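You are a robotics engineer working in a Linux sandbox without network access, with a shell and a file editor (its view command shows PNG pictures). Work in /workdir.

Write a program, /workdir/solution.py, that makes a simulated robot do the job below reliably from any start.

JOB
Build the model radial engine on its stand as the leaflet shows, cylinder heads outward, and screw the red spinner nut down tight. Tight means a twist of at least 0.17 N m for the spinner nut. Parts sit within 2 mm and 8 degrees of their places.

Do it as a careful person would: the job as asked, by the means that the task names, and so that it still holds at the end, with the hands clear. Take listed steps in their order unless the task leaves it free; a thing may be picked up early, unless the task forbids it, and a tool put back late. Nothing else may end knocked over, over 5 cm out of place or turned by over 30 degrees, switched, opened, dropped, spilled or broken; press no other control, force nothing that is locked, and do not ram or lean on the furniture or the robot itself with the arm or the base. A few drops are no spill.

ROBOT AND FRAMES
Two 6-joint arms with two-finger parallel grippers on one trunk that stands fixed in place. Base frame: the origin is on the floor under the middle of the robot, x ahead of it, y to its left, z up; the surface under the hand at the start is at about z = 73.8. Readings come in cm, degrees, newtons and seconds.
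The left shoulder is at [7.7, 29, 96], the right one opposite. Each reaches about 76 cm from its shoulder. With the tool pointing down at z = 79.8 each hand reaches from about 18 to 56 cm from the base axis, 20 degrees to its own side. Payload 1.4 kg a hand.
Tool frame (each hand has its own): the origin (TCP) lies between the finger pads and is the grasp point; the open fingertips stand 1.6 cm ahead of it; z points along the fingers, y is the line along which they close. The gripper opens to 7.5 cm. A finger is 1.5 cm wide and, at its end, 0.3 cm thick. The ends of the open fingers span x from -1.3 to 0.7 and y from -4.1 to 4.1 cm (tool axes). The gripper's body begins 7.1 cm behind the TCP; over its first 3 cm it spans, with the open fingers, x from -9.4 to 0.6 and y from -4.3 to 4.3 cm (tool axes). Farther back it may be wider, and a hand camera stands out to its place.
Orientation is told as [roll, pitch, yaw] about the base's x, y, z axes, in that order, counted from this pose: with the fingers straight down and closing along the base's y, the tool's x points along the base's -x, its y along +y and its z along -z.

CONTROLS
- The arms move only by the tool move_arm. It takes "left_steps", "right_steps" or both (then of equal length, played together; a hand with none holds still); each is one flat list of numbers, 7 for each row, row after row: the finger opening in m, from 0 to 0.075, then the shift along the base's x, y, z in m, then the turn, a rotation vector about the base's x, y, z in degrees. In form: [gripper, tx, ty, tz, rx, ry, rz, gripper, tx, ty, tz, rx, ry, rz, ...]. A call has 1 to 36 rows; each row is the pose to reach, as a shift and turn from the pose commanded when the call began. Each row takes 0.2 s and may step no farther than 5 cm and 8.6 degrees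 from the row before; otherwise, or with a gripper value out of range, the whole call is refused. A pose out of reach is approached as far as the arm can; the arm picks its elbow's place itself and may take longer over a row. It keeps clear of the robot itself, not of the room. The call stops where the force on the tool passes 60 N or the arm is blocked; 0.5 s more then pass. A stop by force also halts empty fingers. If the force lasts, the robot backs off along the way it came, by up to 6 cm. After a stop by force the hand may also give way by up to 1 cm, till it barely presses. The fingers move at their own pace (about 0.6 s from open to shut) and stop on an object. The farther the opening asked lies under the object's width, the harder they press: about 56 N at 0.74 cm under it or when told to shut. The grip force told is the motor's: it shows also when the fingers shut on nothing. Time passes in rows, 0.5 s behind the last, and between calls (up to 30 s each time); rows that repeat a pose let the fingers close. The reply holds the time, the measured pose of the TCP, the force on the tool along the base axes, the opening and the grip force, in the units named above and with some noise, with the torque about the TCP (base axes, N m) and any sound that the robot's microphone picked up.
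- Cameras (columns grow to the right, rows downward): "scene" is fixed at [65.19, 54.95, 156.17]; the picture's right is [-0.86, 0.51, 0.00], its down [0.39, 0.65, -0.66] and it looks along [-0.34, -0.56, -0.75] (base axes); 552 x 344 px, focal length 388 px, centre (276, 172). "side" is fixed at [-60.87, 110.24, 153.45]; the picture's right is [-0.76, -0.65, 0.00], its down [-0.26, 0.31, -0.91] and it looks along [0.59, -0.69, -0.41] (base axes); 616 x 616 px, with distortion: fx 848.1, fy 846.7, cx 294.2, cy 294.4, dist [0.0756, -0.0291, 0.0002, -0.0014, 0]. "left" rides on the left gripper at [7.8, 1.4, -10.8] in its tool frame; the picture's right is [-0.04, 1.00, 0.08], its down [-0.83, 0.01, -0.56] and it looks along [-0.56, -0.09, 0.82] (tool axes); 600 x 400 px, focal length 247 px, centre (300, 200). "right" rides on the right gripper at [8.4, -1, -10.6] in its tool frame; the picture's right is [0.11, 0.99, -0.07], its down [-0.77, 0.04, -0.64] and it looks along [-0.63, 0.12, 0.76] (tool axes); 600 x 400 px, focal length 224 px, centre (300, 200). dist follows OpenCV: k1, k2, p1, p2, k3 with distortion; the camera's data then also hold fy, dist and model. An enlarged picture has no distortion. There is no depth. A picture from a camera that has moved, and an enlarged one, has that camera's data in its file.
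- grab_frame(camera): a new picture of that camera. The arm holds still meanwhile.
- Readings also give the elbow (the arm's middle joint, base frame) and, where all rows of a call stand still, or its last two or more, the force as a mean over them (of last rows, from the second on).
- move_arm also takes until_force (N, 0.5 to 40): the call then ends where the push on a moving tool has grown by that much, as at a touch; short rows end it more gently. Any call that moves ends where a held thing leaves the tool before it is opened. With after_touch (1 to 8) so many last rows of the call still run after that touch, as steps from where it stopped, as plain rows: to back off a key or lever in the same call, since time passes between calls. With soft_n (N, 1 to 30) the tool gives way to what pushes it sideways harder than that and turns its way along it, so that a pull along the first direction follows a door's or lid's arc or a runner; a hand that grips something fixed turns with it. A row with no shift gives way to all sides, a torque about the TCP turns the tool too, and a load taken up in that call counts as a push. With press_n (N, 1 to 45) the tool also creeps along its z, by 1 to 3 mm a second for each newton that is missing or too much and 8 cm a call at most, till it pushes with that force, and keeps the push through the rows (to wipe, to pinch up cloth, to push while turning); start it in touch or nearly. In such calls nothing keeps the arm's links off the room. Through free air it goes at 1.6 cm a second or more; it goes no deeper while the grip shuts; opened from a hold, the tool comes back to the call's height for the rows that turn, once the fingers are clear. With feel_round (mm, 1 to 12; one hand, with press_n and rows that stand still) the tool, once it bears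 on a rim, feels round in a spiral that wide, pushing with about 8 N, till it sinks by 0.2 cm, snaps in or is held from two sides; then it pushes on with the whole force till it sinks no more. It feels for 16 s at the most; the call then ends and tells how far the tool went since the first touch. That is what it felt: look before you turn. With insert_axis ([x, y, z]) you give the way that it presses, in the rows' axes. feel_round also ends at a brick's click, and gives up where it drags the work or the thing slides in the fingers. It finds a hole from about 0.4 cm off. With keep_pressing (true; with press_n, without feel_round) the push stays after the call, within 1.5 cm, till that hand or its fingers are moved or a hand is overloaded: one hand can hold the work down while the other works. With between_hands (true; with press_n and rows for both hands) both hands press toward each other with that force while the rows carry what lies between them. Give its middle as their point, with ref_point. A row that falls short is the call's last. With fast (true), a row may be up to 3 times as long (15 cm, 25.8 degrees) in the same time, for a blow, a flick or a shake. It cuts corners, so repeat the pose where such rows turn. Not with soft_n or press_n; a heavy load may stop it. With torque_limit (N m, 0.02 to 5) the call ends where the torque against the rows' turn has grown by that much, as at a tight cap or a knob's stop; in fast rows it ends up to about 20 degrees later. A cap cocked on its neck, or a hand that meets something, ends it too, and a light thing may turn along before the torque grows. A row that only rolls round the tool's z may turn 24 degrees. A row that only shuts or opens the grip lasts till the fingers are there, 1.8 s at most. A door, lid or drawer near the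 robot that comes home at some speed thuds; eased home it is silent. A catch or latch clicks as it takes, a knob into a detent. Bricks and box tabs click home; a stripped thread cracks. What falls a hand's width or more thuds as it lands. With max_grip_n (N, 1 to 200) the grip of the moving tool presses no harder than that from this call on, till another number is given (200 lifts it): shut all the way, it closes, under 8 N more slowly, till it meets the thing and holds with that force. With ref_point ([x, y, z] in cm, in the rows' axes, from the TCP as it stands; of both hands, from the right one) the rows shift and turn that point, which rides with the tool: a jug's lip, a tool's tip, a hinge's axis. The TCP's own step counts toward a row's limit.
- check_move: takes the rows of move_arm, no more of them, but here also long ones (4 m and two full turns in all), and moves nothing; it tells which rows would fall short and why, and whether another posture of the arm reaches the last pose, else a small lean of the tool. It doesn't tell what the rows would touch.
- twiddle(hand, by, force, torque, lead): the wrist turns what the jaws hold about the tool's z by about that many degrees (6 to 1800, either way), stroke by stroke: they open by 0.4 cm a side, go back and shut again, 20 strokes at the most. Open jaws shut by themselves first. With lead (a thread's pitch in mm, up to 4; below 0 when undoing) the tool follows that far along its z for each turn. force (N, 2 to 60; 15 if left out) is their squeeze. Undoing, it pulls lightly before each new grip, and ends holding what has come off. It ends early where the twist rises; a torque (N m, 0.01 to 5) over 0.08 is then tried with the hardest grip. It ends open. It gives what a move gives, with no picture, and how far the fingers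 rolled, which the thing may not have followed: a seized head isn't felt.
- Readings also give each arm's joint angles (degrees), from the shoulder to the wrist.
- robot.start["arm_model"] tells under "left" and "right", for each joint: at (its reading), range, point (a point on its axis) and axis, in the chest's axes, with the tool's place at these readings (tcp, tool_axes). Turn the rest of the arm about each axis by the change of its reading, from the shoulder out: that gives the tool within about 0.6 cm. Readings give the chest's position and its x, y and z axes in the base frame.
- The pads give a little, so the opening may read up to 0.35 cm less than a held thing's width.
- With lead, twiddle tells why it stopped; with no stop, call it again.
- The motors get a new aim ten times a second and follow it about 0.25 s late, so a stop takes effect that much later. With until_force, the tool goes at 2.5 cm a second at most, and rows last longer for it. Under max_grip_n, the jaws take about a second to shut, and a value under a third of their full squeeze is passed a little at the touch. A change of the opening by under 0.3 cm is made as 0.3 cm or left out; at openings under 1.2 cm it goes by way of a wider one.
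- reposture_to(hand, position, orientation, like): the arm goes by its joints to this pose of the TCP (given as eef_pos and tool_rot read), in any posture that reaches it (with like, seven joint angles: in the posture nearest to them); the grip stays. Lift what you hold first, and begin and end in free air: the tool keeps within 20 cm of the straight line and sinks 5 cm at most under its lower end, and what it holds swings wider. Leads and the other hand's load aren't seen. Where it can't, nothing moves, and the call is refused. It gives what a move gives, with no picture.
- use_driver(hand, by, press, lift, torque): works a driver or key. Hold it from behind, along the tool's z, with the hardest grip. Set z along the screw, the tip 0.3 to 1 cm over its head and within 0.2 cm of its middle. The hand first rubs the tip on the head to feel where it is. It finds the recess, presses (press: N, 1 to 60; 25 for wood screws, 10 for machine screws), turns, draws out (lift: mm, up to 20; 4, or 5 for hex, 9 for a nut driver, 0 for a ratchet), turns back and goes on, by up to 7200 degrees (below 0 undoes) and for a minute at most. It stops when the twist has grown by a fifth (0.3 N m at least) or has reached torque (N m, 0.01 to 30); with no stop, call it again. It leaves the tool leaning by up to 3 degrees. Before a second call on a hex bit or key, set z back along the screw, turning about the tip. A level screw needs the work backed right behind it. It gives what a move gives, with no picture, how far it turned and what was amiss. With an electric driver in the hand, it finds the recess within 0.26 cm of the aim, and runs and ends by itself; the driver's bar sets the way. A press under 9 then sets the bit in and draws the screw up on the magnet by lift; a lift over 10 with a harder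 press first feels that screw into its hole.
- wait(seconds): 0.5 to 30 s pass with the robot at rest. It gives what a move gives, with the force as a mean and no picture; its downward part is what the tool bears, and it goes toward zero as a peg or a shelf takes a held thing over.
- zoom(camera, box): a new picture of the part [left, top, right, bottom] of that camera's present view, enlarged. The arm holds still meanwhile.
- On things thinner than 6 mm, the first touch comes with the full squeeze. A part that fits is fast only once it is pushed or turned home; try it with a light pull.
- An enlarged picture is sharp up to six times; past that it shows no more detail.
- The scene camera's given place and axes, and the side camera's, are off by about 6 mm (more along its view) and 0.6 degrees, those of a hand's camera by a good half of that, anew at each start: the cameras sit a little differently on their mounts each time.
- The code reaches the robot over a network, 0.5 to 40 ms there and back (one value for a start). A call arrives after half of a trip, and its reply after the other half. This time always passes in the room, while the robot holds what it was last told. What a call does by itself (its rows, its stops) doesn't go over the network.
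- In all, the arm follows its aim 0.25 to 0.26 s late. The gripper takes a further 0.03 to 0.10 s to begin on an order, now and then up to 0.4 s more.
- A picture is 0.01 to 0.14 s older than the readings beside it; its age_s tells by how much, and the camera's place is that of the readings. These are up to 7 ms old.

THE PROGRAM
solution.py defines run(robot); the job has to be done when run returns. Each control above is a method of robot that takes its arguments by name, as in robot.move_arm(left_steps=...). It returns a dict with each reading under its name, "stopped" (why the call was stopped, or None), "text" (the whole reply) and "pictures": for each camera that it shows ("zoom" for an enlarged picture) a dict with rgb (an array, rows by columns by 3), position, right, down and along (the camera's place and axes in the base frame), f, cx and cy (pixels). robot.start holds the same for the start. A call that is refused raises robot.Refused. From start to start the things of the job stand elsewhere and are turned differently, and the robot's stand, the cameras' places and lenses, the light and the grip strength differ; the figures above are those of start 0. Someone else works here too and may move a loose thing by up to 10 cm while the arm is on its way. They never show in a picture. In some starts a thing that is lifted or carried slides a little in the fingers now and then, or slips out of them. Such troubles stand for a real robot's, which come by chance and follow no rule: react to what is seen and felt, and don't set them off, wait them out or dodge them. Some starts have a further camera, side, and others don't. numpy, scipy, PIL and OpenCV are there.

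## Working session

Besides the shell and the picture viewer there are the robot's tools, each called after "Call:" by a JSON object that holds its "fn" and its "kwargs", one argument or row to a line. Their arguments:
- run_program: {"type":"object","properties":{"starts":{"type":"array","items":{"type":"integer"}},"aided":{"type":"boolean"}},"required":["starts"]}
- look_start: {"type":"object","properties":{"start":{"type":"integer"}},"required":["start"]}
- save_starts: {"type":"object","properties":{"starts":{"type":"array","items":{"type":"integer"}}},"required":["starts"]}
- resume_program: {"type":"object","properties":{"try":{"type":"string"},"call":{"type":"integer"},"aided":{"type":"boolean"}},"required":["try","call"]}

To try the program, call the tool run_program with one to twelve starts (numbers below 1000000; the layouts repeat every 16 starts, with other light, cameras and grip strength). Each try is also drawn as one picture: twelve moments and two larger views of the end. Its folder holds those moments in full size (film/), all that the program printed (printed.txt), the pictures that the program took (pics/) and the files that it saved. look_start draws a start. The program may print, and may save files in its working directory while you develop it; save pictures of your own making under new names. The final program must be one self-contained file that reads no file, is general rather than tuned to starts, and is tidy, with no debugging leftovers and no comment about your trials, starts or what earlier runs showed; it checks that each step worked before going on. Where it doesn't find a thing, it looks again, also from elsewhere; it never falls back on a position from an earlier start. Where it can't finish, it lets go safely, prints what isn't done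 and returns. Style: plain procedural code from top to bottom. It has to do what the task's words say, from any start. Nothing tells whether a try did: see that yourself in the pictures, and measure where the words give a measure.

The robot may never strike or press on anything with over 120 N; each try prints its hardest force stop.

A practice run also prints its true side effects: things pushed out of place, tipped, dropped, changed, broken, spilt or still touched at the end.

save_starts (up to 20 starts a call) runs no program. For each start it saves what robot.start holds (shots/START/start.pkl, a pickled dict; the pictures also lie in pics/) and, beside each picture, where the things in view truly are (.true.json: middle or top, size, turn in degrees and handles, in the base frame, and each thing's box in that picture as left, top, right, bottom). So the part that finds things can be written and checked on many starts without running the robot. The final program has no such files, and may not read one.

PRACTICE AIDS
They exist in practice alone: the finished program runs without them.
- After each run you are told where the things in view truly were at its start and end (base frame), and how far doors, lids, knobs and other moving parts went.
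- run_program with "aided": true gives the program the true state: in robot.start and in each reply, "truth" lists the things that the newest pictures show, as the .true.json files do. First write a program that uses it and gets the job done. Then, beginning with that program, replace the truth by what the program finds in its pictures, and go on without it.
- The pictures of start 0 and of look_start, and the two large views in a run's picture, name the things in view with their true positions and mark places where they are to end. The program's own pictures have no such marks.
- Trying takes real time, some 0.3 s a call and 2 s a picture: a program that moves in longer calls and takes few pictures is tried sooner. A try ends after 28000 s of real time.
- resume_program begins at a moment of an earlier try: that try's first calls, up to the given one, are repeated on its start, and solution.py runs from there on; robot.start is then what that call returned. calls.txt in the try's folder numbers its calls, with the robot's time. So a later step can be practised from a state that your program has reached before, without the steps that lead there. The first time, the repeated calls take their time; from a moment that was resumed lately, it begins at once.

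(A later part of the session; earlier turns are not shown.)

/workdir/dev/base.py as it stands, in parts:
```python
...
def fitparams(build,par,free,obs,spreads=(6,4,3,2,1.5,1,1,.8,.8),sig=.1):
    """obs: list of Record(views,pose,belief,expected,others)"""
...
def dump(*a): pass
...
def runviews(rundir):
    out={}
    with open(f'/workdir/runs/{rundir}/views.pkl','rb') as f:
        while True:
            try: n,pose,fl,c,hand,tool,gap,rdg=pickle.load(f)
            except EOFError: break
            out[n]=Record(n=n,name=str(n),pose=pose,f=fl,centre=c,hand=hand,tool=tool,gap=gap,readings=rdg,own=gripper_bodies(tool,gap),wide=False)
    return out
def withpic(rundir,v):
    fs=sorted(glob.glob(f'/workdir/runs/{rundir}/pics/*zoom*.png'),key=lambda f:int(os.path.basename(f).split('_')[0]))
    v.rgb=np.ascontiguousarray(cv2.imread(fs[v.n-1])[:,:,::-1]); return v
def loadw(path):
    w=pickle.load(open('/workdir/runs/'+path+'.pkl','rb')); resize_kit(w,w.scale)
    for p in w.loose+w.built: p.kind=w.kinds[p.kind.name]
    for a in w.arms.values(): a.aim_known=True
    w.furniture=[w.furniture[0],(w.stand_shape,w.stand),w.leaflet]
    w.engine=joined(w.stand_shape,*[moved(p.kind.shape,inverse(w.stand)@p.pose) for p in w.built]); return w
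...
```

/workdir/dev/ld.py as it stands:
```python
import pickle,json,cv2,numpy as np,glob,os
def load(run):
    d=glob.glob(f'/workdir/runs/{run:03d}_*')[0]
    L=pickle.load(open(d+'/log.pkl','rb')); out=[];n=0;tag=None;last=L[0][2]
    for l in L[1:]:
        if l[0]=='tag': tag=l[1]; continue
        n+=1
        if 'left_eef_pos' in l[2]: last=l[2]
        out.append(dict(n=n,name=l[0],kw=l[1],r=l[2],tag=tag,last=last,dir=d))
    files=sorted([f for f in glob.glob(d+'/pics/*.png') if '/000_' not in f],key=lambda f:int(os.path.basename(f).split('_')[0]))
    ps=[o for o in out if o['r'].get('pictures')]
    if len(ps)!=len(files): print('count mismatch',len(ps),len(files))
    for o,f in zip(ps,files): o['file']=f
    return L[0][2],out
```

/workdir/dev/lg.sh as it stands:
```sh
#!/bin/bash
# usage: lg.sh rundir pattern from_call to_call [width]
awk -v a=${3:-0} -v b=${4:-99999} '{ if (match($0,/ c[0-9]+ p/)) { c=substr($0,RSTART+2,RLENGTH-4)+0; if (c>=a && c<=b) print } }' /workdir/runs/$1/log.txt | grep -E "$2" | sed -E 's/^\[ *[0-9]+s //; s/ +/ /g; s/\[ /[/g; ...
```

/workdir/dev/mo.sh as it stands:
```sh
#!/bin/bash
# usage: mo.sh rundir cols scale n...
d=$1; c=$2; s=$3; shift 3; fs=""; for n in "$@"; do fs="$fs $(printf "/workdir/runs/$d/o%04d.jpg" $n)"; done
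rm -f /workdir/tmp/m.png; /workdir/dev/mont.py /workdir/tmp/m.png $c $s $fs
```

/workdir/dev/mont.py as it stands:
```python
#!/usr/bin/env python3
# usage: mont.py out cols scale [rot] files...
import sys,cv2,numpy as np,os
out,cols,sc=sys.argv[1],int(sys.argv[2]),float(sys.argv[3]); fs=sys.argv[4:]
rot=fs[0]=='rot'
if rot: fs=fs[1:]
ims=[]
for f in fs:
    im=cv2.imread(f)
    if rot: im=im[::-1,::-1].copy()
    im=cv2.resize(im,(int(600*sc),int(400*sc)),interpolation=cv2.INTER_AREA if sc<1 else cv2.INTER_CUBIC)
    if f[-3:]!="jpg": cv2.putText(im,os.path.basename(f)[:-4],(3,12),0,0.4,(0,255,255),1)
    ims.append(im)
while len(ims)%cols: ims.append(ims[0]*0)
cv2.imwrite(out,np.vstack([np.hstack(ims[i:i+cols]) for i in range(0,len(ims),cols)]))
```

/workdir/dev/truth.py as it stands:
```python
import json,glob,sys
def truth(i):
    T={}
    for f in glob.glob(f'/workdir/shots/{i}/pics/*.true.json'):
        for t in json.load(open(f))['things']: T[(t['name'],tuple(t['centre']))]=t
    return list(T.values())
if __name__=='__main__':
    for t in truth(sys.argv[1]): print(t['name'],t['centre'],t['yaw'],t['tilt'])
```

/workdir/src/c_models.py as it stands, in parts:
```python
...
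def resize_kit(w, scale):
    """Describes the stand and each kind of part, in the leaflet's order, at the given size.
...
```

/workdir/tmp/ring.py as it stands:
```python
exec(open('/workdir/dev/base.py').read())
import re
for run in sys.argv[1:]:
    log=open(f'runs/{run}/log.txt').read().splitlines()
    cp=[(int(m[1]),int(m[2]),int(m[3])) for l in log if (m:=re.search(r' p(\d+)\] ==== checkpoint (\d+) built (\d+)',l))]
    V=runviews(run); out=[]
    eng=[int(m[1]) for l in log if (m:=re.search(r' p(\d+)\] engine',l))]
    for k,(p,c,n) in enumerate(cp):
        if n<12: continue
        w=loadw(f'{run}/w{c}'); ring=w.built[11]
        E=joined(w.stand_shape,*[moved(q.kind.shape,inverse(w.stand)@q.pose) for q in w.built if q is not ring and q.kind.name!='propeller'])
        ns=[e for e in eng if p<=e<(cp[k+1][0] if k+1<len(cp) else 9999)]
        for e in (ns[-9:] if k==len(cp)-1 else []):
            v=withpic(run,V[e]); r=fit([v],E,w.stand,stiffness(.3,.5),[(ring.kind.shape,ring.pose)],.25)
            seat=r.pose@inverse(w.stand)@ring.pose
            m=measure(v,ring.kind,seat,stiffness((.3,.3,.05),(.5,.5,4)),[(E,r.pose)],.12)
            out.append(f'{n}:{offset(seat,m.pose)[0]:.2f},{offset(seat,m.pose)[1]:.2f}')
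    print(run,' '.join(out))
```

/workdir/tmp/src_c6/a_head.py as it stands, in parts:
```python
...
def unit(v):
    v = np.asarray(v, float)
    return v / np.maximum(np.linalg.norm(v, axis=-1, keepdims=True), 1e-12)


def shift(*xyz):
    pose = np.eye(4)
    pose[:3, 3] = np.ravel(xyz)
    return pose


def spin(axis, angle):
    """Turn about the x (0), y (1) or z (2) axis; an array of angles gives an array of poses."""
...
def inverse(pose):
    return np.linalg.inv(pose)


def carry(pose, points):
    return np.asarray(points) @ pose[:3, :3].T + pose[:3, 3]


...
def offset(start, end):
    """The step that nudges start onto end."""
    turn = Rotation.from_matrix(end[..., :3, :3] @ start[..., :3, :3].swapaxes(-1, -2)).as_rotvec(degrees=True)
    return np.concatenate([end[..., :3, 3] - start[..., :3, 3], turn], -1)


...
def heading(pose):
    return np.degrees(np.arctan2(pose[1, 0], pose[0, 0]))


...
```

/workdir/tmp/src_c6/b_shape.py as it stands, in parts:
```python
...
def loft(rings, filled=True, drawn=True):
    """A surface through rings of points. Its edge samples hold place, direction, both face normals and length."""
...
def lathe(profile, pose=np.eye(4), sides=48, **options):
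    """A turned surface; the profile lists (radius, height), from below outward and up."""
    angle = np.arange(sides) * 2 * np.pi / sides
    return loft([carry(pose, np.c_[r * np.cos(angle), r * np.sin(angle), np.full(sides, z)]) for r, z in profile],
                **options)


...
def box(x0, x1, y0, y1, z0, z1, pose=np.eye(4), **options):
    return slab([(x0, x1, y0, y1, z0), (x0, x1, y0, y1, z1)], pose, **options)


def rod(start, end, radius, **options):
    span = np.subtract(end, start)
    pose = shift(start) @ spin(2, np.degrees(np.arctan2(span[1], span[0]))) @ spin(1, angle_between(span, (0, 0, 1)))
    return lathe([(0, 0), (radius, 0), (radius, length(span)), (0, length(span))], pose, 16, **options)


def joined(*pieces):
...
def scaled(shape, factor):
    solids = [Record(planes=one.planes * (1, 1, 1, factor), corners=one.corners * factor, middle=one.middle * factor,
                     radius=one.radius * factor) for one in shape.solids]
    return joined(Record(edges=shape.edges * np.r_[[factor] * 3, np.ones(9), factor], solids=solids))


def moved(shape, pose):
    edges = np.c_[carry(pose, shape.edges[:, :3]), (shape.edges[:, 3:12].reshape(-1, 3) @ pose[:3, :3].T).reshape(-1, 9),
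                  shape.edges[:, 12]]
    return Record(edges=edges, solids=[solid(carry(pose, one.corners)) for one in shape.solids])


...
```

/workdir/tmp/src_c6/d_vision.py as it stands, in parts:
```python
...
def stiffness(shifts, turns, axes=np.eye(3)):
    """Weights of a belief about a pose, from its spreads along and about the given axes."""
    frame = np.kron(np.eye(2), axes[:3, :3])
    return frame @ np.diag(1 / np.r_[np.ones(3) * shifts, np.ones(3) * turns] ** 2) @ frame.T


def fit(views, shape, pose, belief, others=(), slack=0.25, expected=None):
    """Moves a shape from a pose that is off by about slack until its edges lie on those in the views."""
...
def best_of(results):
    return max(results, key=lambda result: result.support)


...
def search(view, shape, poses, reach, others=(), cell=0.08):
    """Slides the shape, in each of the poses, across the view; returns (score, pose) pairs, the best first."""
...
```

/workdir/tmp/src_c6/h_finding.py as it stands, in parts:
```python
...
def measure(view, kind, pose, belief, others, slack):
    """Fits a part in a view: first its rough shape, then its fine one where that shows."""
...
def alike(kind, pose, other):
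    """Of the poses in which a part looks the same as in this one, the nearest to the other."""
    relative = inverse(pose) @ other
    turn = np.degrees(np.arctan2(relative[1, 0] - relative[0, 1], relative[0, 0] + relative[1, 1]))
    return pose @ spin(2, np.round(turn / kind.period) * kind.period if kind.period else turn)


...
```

View /workdir/tmp/m.png

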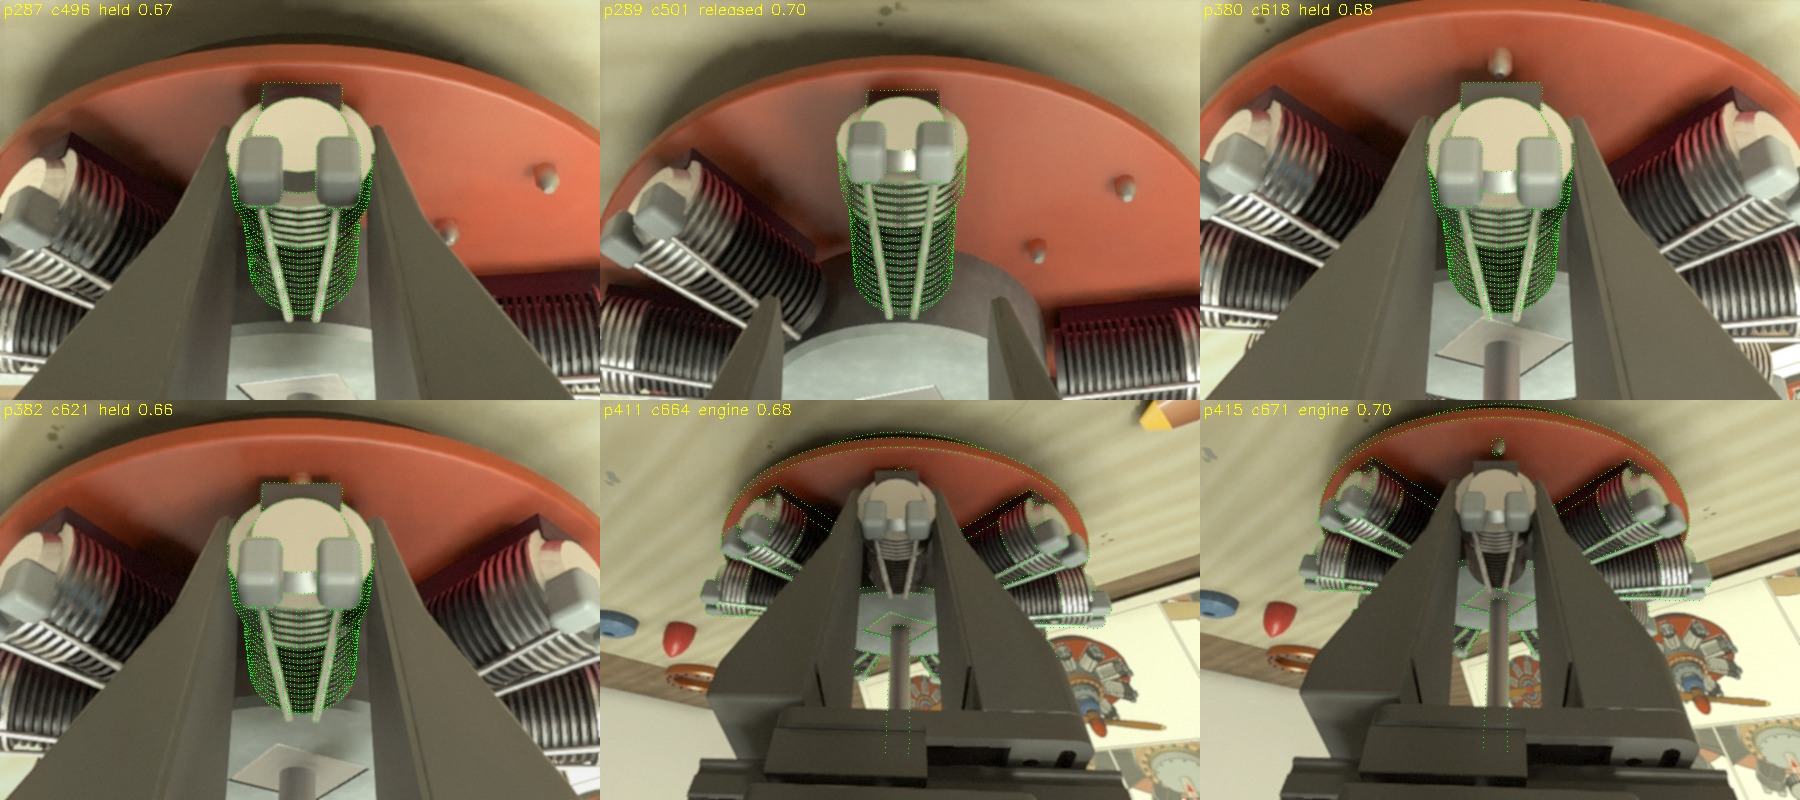

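```bash
cd /workdir && cat > tmp/cy1.py <<'EOF'
exec(open('/workdir/dev/base.py').read())
run='026_start11'; w=loadw(run+'/w696'); V=runviews(run)
c=[p for p in w.built if p.kind.name=='cylinder' and abs(heading(p.pose)+145)<10][0]
E=joined(w.stand_shape,*[moved(q.kind.shape,inverse(w.stand)@q.pose) for q in w.built if q is not c]); ims=[]
for n in (427,431,443,445,459,461,463,465,467,469,471,473,475,477):
    v=withpic(run,V[n]); r=fit([v],E,w.stand,stiffness(.3,.5),[(c.kind.shape,c.pose)],.25); seat=r.pose@inverse(w.stand)@c.pose
    m=best_of(measure(v,c.kind,p,stiffness(.3,4),[(E,r.pose)],.15) for p in (seat,search(v,c.kind.shape,[seat],1.2,[(E,r.pose)])[0][1]))
    print(n,round(m.support,2),int(m.seen),offset(seat,m.pose).round(2))
EOF
python3 tmp/cy1.py; sh dev/mo.sh 026_start11 3 1 461 463 465 467 469 471
```

```text
427 0.75 133 [ 0.04  0.01 -0.04  0.97  0.88 -1.81]
431 0.75 177 [ 0.05  0.08  0.07 -0.61 -0.55 -1.  ]
443 0.68 891 [ 0.    0.05  0.08 -0.38 -0.05 -1.01]
445 0.75 867 [ 0.04 -0.02  0.05 -0.13 -0.45 -0.57]
459 0.0 0 [0. 0. 0. 0. 0. 0.]
461 0.8 1107 [-0.09  0.01  0.08 -0.33 -0.1  -1.15]
463 0.79 1240 [-0.07  0.03  0.05 -0.37 -0.23 -1.29]
465 0.78 1263 [-0.06  0.03  0.04 -0.35 -0.28 -1.28]
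467 0.79 824 [-0.01  0.07  0.   -0.13 -0.21 -1.29]
469 0.86 183 [ 0.01  0.06 -0.    0.53 -0.77  1.6 ]
471 0.86 181 [-0.    0.06 -0.    0.55 -0.65  1.44]
473 0.79 943 [ 0.06 -0.17  0.07 -0.51 -0.02  0.46]
475 0.79 1075 [ 0.09 -0.07  0.02 -0.12 -0.39  0.06]
477 0.8 1085 [ 0.09 -0.07  0.01 -0.19 -0.48 -0.01]
```

View /workdir/tmp/m.png

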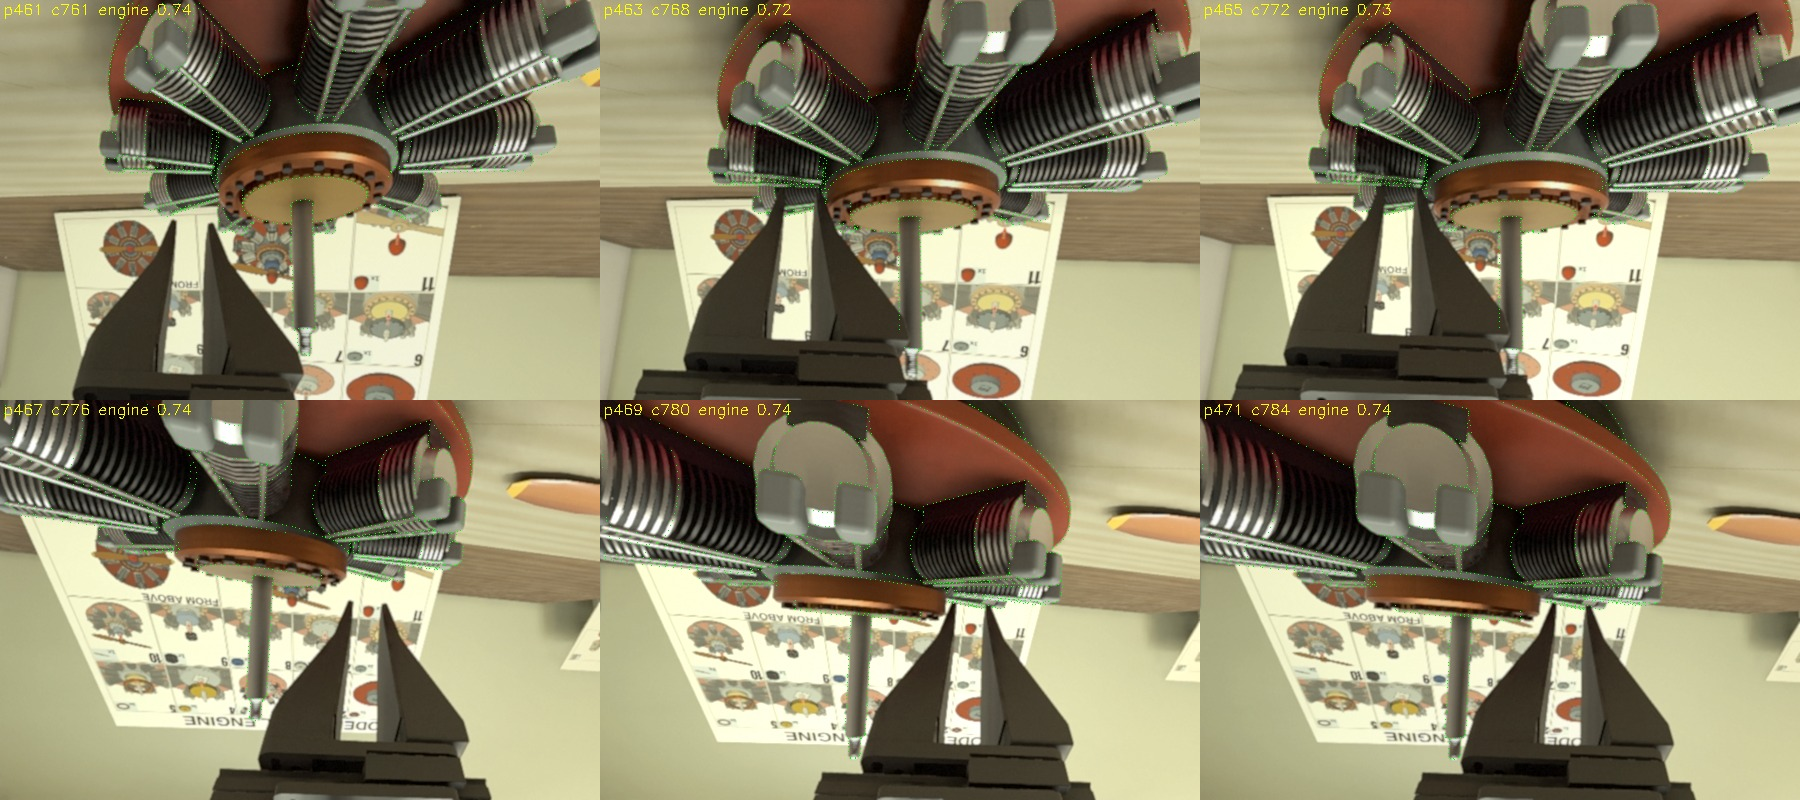

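```bash
cd /workdir && sed -i 's/for n in (427.*/for n in (487,497,507,517,529,541,591):/' tmp/cy1.py && python3 tmp/cy1.py; sh dev/lg.sh 026_start11 'plan|BAD|lying|found' 1146 9999 190 | head -40; sh dev/lg.sh 026_start11 'stroke|STOPPED' 1100 1146 150
```

```text
487 0.8 218 [-0.01  0.07  0.13 -0.59 -0.01 -1.13]
497 0.0 0 [0. 0. 0. 0. 0. 0.]
507 0.0 0 [0. 0. 0. 0. 0. 0.]
517 0.83 169 [-0.02  0.07  0.12 -0.47  0.32 -1.21]
529 0.8 183 [ 0.04  0.05  0.04 -0.14 -0.   -0.92]
541 0.61 18 [ 0.02  0.01  0.04  0.62  0.07 -0.09]
591 0.74 25 [ 0.02  0.    0.05  0.39 -0.29 -0.16]
c1248 p677] found [('spinner nut', [60.7, 5.1, 80.8], 144, 0.67)]
c1350 p761] found [('spinner nut', [60.7, 5.5, 81.0], 139, 0.69)]
c1350 p761] plan spinner nut 96 [60.72 5.47] [('l', 7.3, 64), ('l', 0.8, 24), ('l', 1.0, 32), ('l', 6.6, 67)] ASKEW 0.3
c1354 p762] lying spinner nut 0.43 [0.42 -0.97 0.09 -6.25 -2.63 -1.21] lean 146.26 z 7.14
c1456 p846] found [('spinner nut', [52.9, 7.6, 79.3], 43, 0.66)]
c1456 p846] plan spinner nut 39 [52.93 7.63] [('l', 5.7, 34), ('l', 5.2, 52)] ASKEW 0.3
c1459 p847] lying spinner nut 0.38 [-0.05 -0.07 -0.25 0.14 2.1 -1.38] lean 45.28 z 5.07
c1560 p931] found [('spinner nut', [50.2, 8.7, 78.5], 21, 0.65)]
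c1560 p931] plan spinner nut 71 [50.2 8.7] [('r', 4.5, 35), ('r', 6.0, 52)] 
c1562 p932] lying spinner nut 0.25 [-0.19 -0.79 -0.02 0.21 -3.27 1.2] lean 23.11 z 4.5
c1665 p1016] found [('spinner nut', [58.3, 8.8, 80.8], 142, 0.67)]
c1665 p1016] plan spinner nut 71 [58.26 8.84] [('l', 6.2, 44), ('l', 0.2, 5), ('l', 1.0, 32), ('l', 6.6, 67)] ASKEW 0.3
c1668 p1017] lying spinner nut 0.66 [-0.2 0.83 -0.05 -2.34 -5.76 -0.54] lean 149.02 z 6.78
c1676 p1017] BAD GRIP 0.0
c1679 p1018] lying spinner nut 0.49 [-0.15 0.22 -0.07 1.63 0.8 -0.6] lean 147.49 z 6.71
c1780 p1102] found [('spinner nut', [53.8, -5.2, 78.5], 32, 0.65)]
c1780 p1102] plan spinner nut 20 [53.81 -5.25] [('l', 3.6, 40), ('l', 5.4, 44)] 
c1784 p1103] lying spinner nut 0.38 [0.11 0.73 0.03 0.55 -3.91 -1.07] lean 36.13 z 4.61
c1886 p1187] found [('spinner nut', [53.4, -2.8, 80.6], 122, 0.64)]
c1886 p1187] plan spinner nut 84 [53.41 -2.78] [('l', 5.0, 40), ('l', 0.5, 17), ('l', 1.0, 32), ('l', 6.6, 67)] ASKEW 
c1889 p1188] lying spinner nut 0.5 [2.24 0.51 0.02 -1.83 -1.06 2.38] lean 124.3 z 6.66
c1990 p1272] found [('spinner nut', [50.8, 0.5, 80.5], 144, 0.68)]
c1990 p1272] plan spinner nut 85 [50.76 0.47] [('l', 4.5, 33), ('l', 0.3, 12), ('l', 1.0, 32), ('l', 6.6, 67)] ASKEW 0.3
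c1993 p1273] lying spinner nut 0.7 [-0.3 -0.04 0.06 -1.18 -1.19 -0.29] lean 146.34 z 6.61
c2000 p1273] BAD GRIP 0.0
c2003 p1274] lying spinner nut 0.53 [-0.02 -0.58 0.12 0.27 -1.83 -1.14] lean 146.97 z 6.73
c2104 p1358] found [('spinner nut', [52.2, -1.2, 79.6], 56, 0.7)]
c2104 p1358] plan spinner nut 18 [52.21 -1.19] [('r', 3.0, 38), ('r', 6.2, 59)] ASKEW 0.3
c2107 p1359] lying spinner nut 0.44 [-0.84 -0.21 -0.06 3.06 3.38 0.81] lean 60.82 z 5.53
c2209 p1443] found [('spinner nut', [65.1, 1.8, 79.1], 132, 0.63)]
c2311 p1527] found [('spinner nut', [60.8, -0.7, 80.3], 127, 0.66)]
c2413 p1611] found [('spinner nut', [55.4, -2.5, 79.1], 62, 0.61)]
c2413 p1611] plan spinner nut 56 [55.45 -2.51] [('r', 7.8, 63), ('r', 9.7, 90)] ASKEW 0.3
c2415 p1612] lying spinner nut 0.44 [-1.65 -2.18 0.09 0.84 9.25 0.67] lean 72.04 z 5.23
c2517 p1696] found [('spinner nut', [64.5, 2.2, 79.2], 132, 0.72)]
c1105 p581] stroke 110.06 False 2.44 [0.05, 0.01, 0.07] 13.9
c1113 p583] stroke 109.73 False 2.39 [0.04, -0.08, 0.05] 12.2
c1121 p585] stroke 109.82 False 2.52 [0.06, -0.02, 0.08] 14.1
c1128 p587] stroke 43.53 False 2.31 [0.03, 0.07, 0.36] 50.6
c1134 p589] STOPPED stopped in row 10 (left hand): the torque grew by the amount asked; the commanded pose is now the measured one []
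c1134 p589] stroke 8.87 True 2.33 [-0.01, -0.08, 0.1] 51.3
c1141 p591] STOPPED stopped in row 11 (left hand): the torque grew by the amount asked; the commanded pose is now the measured one []
c1141 p591] stroke 11.0 True 2.35 [0.0, -0.01, 0.16] 51.3
```

```bash
cd /workdir && for d in runs/02[456]_*; do echo -n "$(basename $d): "; grep -E 'STOPPED.*torque grew|stroke .* True' $d/log.txt | sed -E 's/.*stopped in row ([0-9]+).*/r\1/; s/.*stroke ([0-9.]+) True ([0-9.]+) .*, ([-0-9.]+)\] ?(.*)/\1deg gap\2 tz\3 \4;/' | tr '\n' ' '; echo; done; grep -h 'aloft' runs/02[0-5]*/log.txt | awk '{for(i=1;i<=NF;i++) if ($i ~ /^0\.[0-9]+$/ && $(i-1) ~ /\]$/) print $i}' | sort -n | uniq -c | tail -22 | tr '\n' ';' | sed 's/  */ /g'; grep -l aloft runs/0*/log.txt
```

```text
024_start11: r14 12.54deg gap2.35 tz0.13 ; r13 11.95deg gap2.35 tz0.09 ; r12 10.66deg gap2.33 tz0.08 ; 
024_start13: r4 0.57deg gap2.55 tz0.05 ; r5 0.82deg gap2.55 tz0.05 ; 
024_start14: 
024_start15: 
024_start2: r6 1.52deg gap2.45 tz0.07 ; r4 0.5deg gap2.45 tz0.06 ; 
024_start3: r5 0.53deg gap2.51 tz0.08 ; r5 0.48deg gap2.51 tz0.08 ; 
024_start5: r4 1.02deg gap2.56 tz0.06 ; r4 1.15deg gap2.56 tz0.05 ; 
024_start6: r3 1.09deg gap2.59 tz0.12 ; r3 1.07deg gap2.59 tz0.16 ; 
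025_start17: r5 1.23deg gap2.64 tz0.03 ; r5 0.25deg gap2.64 tz0.06 ; 
025_start23: r4 0.42deg gap2.56 tz0.08 ; r4 0.34deg gap2.56 tz0.08 ; 
025_start24: r5 1.69deg gap2.45 tz0.09 ; r4 0.65deg gap2.45 tz0.08 ; 
025_start28: r3 0.77deg gap2.44 tz0.07 ; r12 7.81deg gap2.46 tz0.04 ; 
025_start30: r4 0.43deg gap2.31 tz0.01 ; r5 1.33deg gap2.31 tz-0.02 ; 
025_start32: r4 0.76deg gap2.32 tz0.14 ; r3 0.6deg gap2.32 tz0.18 ; 
025_start47: r4 0.58deg gap2.41 tz0.16 ; r4 1.48deg gap2.41 tz0.11 ; 
026_start11: r10 8.87deg gap2.33 tz0.1 51.3; r11 11.0deg gap2.35 tz0.16 51.3; 
026_start24: r3 0.4deg gap2.52 tz0.02 14.0; r14 15.97deg gap2.45 tz0.08 52.9; 
026_start30: r8 116.48deg gap2.31 tz0.02 14.7; r10 10.15deg gap2.31 tz0.04 59.5; 
026_start49: 
026_start52: r14 59.62deg gap2.45 tz-0.01 11.9; r9 125.59deg gap2.45 tz0.01 11.5; r10 8.13deg gap2.42 tz0.03 51.0; 
026_start57: 
026_start58: r14 58.44deg gap2.51 tz-0.06 14.0; r19 23.65deg gap2.48 tz0.05 52.8; 
026_start60: r11 12.15deg gap2.5 tz0.07 55.1; r8 6.7deg gap2.46 tz0.09 55.0; 
 2 0.36; 1 0.37; 1 0.38; 3 0.4; 2 0.42; 1 0.43; 1 0.45; 1 0.46; 1 0.48; 2 0.49; 3 0.51; 1 0.52;runs/024_start3/log.txt
runs/026_start11/log.txt
```

```bash
cd /workdir && grep -E 'engine|plan' runs/026_start60/log.txt | sed -E 's/.* (c[0-9]+) p.*engine.* ([-0-9.]+) *\].*/\2/; s/.*plan ([a-z ]+) .*/|\1/' | tr '\n' ' ' | sed -E 's/.*\|brass/|brass/' | cut -c1-1300; echo; cat > tmp/cy2.py <<'EOF'
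exec(open('/workdir/dev/base.py').read())
import re
obs=[]
for d in sorted(glob.glob('runs/02[456]_*/log.txt')):
    run=d.split('/')[1]; V=runviews(run); blocks=open(d).read().split('==== checkpoint ')[1:]; w=None
    for b,b2 in zip(blocks,blocks[1:]):
        m=re.search(r'p(\d+)\] RELEASED',b); pl=re.search(r'plan ([a-z ]+?) \d',b)
        if not m or not pl or int(b2.split()[2])!=int(b.split()[2])+1: continue
        raw=pickle.load(open(f'runs/{run}/w{b2.split()[0]}.pkl','rb'))
        if w is None: w=Record(); resize_kit(w,1.0); E=w.stand_shape; nb=0
        s=raw.scale
        def sc(T): T=inverse(raw.stand)@T; T[:3,3]/=s; return T
        while nb<len(raw.built)-1: E=joined(E,moved(w.kinds[raw.built[nb].kind.name].shape,sc(raw.built[nb].pose))); nb+=1
        k=w.kinds[raw.built[-1].kind.name]; goal=sc(raw.built[-1].pose)
        for tag,n in (('H',int(m[1])-2),('R',int(m[1]))):
            vs=[]
            for v in (withpic(run,V[n-1]),withpic(run,V[n])):
                vs.append(Record(rgb=v.rgb,pose=sc(v.pose),f=v.f,centre=v.centre,own=[(scaled(x,1/s),sc(T)) for x,T in v.own],name=f'{run[1:3]}_{run[9:]}{tag}{n}',tool=sc(v.tool))); v.rgb=None
            e=fit(vs,E,np.eye(4),stiffness(.3,.5),[(k.shape,goal)],.25); B=inverse(e.pose); u=vs[0]
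            u.pose=B@u.pose; u.tool=B@u.tool; u.own=[(Record(solids=x.solids,middles=x.middles,radii=x.radii),B@T) for x,T in u.own]
            obs.append(Record(view=u,kind=k.name,goal=goal,tag=tag,engine=Record(solids=E.solids,middles=E.middles,radii=E.radii),s=s))
pickle.dump(obs,open('tmp/seated.pkl','wb')); print(len(obs))
EOF
time python3 tmp/cy2.py
```

```text
|brass gear -0.11 -0.09 -0.09 -0.19 |ignition ring 0.08 0.04 0.18 0.2 0.21 0.17 0.16 0.23 0.24 0.2 0.12 0.08 0.09 0.32 0.41 0.41 -0.06 0.3 0.29 0.07 0.22 0.11 0.08 0.04 0.2 0.17 0.13 0.1 0.15 0.08 0.01 0. 0.07 0. 0.04 -0.08 0.16 0.2 0.22 -0.15 -0.09 -0.08 0.08 0.15 0.03 0.13 0.44 0.41 |gear cover 0.19 0.14 0.4 0.46 |steel gear |steel gear 0.27 0.12 0.11 0.25 |nose case 0.19 0.13 0.15 0.14 |spacer -0.11 -0.04 -0.27 -0.11 |propeller -0.22 -0.04 -0.08 -0.31 0.09 |spinner nut 0.31 0.2 0.21 -0.02 0.11 0.15 0.08 -0.06 0.14 0.11 0.13 0.17 0.04 0.1 -0.03 -0.03 -0.07 -0.15 -0.11 -0.4 -2.78 

688
real	4m3.940s
user	7m28.063s
sys	0m7.679s
```

```bash
cd /workdir && python3 tmp/ring.py 026_start24 026_start30 026_start52 026_start58 026_start60 | sed 's/17://g'; cat > tmp/cy3.py <<'EOF'
exec(open('/workdir/dev/base.py').read())
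obs=pickle.load(open('tmp/seated.pkl','rb')); w=Record(); resize_kit(w,1.0)
for name,k in w.kinds.items():
    if sys.argv[1:] and name not in sys.argv[1:]: continue
    for tag in 'HR':
        R=[]
        for o in obs:
            if o.kind!=name or o.tag!=tag: continue
            v=o.view; B=stiffness((0.3, 0.06, 0.3), (3, 6, 2), v.tool) if tag=='H' else stiffness(.3,4)
            r=measure(v,k,o.goal,B,[(o.engine,np.eye(4))],.12); d=offset(o.goal,alike(k,r.pose,o.goal))
            line=unit(carry(o.goal,k.shape.hull.middle)-v.pose[:3,3]); h=unit(line*(1,1,0))
            R.append([*(d[:3]@o.goal[:3,:3]),*(d[3:]@o.goal[:3,:3]),d[:3]@line,d[:3]@h,r.support])
        if R: print(f'{name:13}',tag,len(R),'xyz rxyz along horiz sup',np.median(R,0).round(2),'sd',(1.48*np.median(abs(R-np.median(R,0)),0)).round(2))
EOF
python3 tmp/cy3.py
```

```text
026_start24 0.14,-0.11 0.15,-0.10 0.14,-0.10 0.14,-0.10 0.14,-0.10 0.14,-0.10 0.15,-0.10 0.16,-0.10 0.14,-0.10
026_start30 -0.08,-0.09 -0.08,-0.08 -0.08,-0.09 -0.08,-0.09 -0.09,-0.09 -0.08,-0.09 -0.08,-0.09 -0.08,-0.08 -0.09,-0.09
026_start52 0.05,-0.09 0.04,-0.09 0.04,-0.10 0.05,-0.09 0.05,-0.09 0.04,-0.10 0.04,-0.08 0.04,-0.09 0.04,-0.08
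026_start58 0.10,-0.03 0.10,-0.02 0.10,-0.01 0.09,-0.02 0.09,-0.02 0.10,-0.02 0.08,-0.01 0.10,-0.02 0.09,0.02
026_start60 0.06,-0.18 0.06,-0.18 0.07,-0.18 0.06,-0.18 0.06,-0.18 0.06,-0.18 0.07,-0.18 0.06,-0.18 0.05,-0.16
crankshaft    H 21 xyz rxyz along horiz sup [-0.02 -0.04  0.06  0.79 -0.55 -0.02 -0.05 -0.04  0.8 ] sd [0.03 0.04 0.04 0.5  0.76 0.3  0.06 0.06 0.04]
crankshaft    R 21 xyz rxyz along horiz sup [-0.05 -0.06  0.02 -0.03  0.14 -0.07 -0.07 -0.07  0.84] sd [0.03 0.04 0.04 0.39 0.39 0.31 0.03 0.04 0.03]
cylinder      H 188 xyz rxyz along horiz sup [ 0.08  0.    0.07  0.    0.03 -0.03 -0.11 -0.08  0.77] sd [0.09 0.05 0.02 0.44 0.25 0.27 0.05 0.05 0.04]
cylinder      R 188 xyz rxyz along horiz sup [ 0.03 -0.01  0.06 -0.28  0.01  0.01 -0.09 -0.06  0.8 ] sd [0.08 0.05 0.02 1.61 0.14 0.3  0.04 0.03 0.04]
brass gear    H 20 xyz rxyz along horiz sup [-0.01 -0.    0.07  0.03 -0.07 -0.   -0.07 -0.01  0.73] sd [0.14 0.07 0.11 0.18 0.16 0.   0.14 0.14 0.12]
brass gear    R 20 xyz rxyz along horiz sup [-0.07 -0.01  0.11  0.02  0.75 -0.   -0.14 -0.07  0.66] sd [0.04 0.05 0.04 0.29 1.47 0.   0.03 0.04 0.07]
ignition ring H 18 xyz rxyz along horiz sup [-0.16  0.01  0.28  0.53  4.82 -0.   -0.35 -0.14  0.55] sd [0.1  0.08 0.3  7.82 3.37 0.   0.27 0.12 0.08]
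ignition ring R 18 xyz rxyz along horiz sup [-0.03 -0.01  0.05 -0.17 -0.07 -0.   -0.05  0.    0.87] sd [0.13 0.07 0.02 0.82 0.19 0.   0.03 0.11 0.04]
gear cover    H 20 xyz rxyz along horiz sup [-0.03  0.    0.05 -0.05 -0.03 -0.   -0.06 -0.03  0.85] sd [0.04 0.05 0.05 0.19 0.47 0.   0.05 0.05 0.06]
gear cover    R 20 xyz rxyz along horiz sup [-0.04  0.    0.08  0.09 -0.4   0.   -0.09 -0.03  0.9 ] sd [0.05 0.06 0.04 0.29 0.39 0.   0.05 0.07 0.03]
steel gear    H 20 xyz rxyz along horiz sup [ 0.06  0.   -0.01 -0.02  0.08  0.    0.06  0.06  0.65] sd [0.11 0.03 0.16 0.37 0.42 0.   0.24 0.11 0.08]
steel gear    R 20 xyz rxyz along horiz sup [ 0.   -0.01 -0.   -0.12 -0.66 -0.   -0.01  0.    0.67] sd [0.05 0.06 0.04 0.36 0.71 0.   0.06 0.05 0.03]
nose case     H 19 xyz rxyz along horiz sup [ 0.04 -0.01  0.03  0.03  0.01  0.    0.02  0.04  0.83] sd [0.03 0.05 0.02 0.22 0.21 0.   0.05 0.04 0.03]
nose case     R 19 xyz rxyz along horiz sup [-0.01 -0.    0.06 -0.06 -0.27  0.   -0.06 -0.01  0.84] sd [0.04 0.03 0.05 0.15 0.15 0.   0.03 0.04 0.03]
spacer        H 19 xyz rxyz along horiz sup [ 0.04 -0.    0.01 -0.09 -0.19  0.    0.01  0.04  0.79] sd [0.06 0.04 0.03 0.24 0.2  0.   0.09 0.06 0.09]
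spacer        R 19 xyz rxyz along horiz sup [ 0.01 -0.01 -0.   -0.1  -0.3  -0.   -0.    0.01  0.83] sd [0.05 0.03 0.05 0.24 0.15 0.   0.07 0.05 0.07]
propeller     H 19 xyz rxyz along horiz sup [-0.01  0.02  0.05  0.27 -0.14  0.03  0.01  0.01  0.8 ] sd [0.06 0.06 0.02 0.51 0.13 0.23 0.05 0.07 0.02]
propeller     R 19 xyz rxyz along horiz sup [-0.01  0.01  0.02  0.39 -0.04  0.13 -0.02 -0.02  0.82] sd [0.04 0.02 0.04 0.62 0.34 0.2  0.04 0.04 0.05]
```

```bash
cd /workdir && cat > tmp/cy4.py <<'EOF'
exec(open('/workdir/dev/base.py').read())
obs=[o for o in pickle.load(open('tmp/seated.pkl','rb')) if o.kind=='cylinder']
def cyl(H=1.6,x0=-2.7,r0=1.086,x1=-2.489,xh=1.91,rh=1.08,rh2=.896,xh2=2.304,f0=-2.39,p=.24,t=.1,rf=1.236,g0=.61,rg=1.388,c1=.971,c2=1.113,bx0=-2.397,bx1=1.993,by=.795,bz=.693,
        px=-2.609,py=.298,pz=2.86,qy=.709,qz=2.933,pr=.06,kx=2.2,ky=.7,ka=.3,kb=.2,kz0=1.906,kz1=2.94):
    axis=shift(0,0,H)@spin(1,90)
    prof=[[(0,x0),(r0,x0),(r0,x1),(0,x1)],[(0,xh),(rh,xh),(rh2,xh2),(0,xh2)]]
    fins=[(f0+p*k,rf) for k in range(13)]+[(g0+p*k,rg) for k in range(6)]
    prof+=[[(0,x),(r,x),(r,x+t),(0,x+t)] for x,r in fins]+[[(c1,x1),(c1,g0)],[(c2,g0),(c2,xh)]]
    def rocker(side):
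        around=np.radians(np.add.outer([0,90,180,270],[0,30,60,90]).ravel())
        corners=(kx,ky*side)+np.repeat([(ka,kb),(-ka,kb),(-ka,-kb),(ka,-kb)],4,0)
        lv=[(.002,0),(.095,.025),(.165,.095),(.19,.19)]; levels=[(r,kz0+z) for r,z in lv]+[(r,kz1-z) for r,z in lv[::-1]]
        rings=[np.c_[corners+r*np.c_[np.cos(around),np.sin(around)],np.full(16,z)] for r,z in levels]
        return loft([[rings[0].mean(0)]*16,*rings,[rings[-1].mean(0)]*16])
    return joined(box(bx0,bx1,-by,by,0,bz),*[lathe(q,axis,32) for q in prof],*[rod((px,py*s,pz),(1.9,qy*s,qz),pr) for s in (1,-1)],rocker(1),rocker(-1))
import inspect as I_
par={k:v.default for k,v in I_.signature(cyl).parameters.items()}
sel=obs[int(sys.argv[1])::5]
O=[]
for o in sel:
    o.view.smoothed={}
    O.append(Record(views=[o.view],pose=o.goal,expected=o.goal,belief=stiffness((.02,.02,.008),(1,.15,.3),o.goal),others=[(o.engine,np.eye(4))]))
del obs
p=fitparams(cyl,par,list(par),O,spreads=(1.5,1,1,.8,.8),sig=.05)
EOF
(OMP_NUM_THREADS=1 python3 tmp/cy4.py 0 &  OMP_NUM_THREADS=1 python3 tmp/cy4.py 2; wait) 2>&1
```

```text
H=1.610,x0=-2.713,r0=1.097,x1=-2.490,xh=1.936,rh=1.094,rh2=0.904,xh2=2.325,f0=-2.394,p=0.241,t=0.111,rf=1.245,g0=0.614,rg=1.395,c1=0.924,c2=1.113,bx0=-2.397,bx1=2.003,by=0.799,bz=0.742,px=-2.615,py=0.304,pz=2.856,qy=0.713,qz=2.924,pr=0.090,kx=2.199,ky=0.701,ka=0.302,kb=0.201,kz0=1.906,kz1=2.961
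sd c2:0.050 bx0:0.050
H=1.613,x0=-2.707,r0=1.095,x1=-2.489,xh=1.936,rh=1.093,rh2=0.904,xh2=2.324,f0=-2.391,p=0.241,t=0.108,rf=1.244,g0=0.616,rg=1.395,c1=0.949,c2=1.113,bx0=-2.396,bx1=2.000,by=0.800,bz=0.746,px=-2.610,py=0.304,pz=2.858,qy=0.710,qz=2.933,pr=0.089,kx=2.198,ky=0.701,ka=0.299,kb=0.202,kz0=1.906,kz1=2.966
sd c2:0.050 bx0:0.048
```

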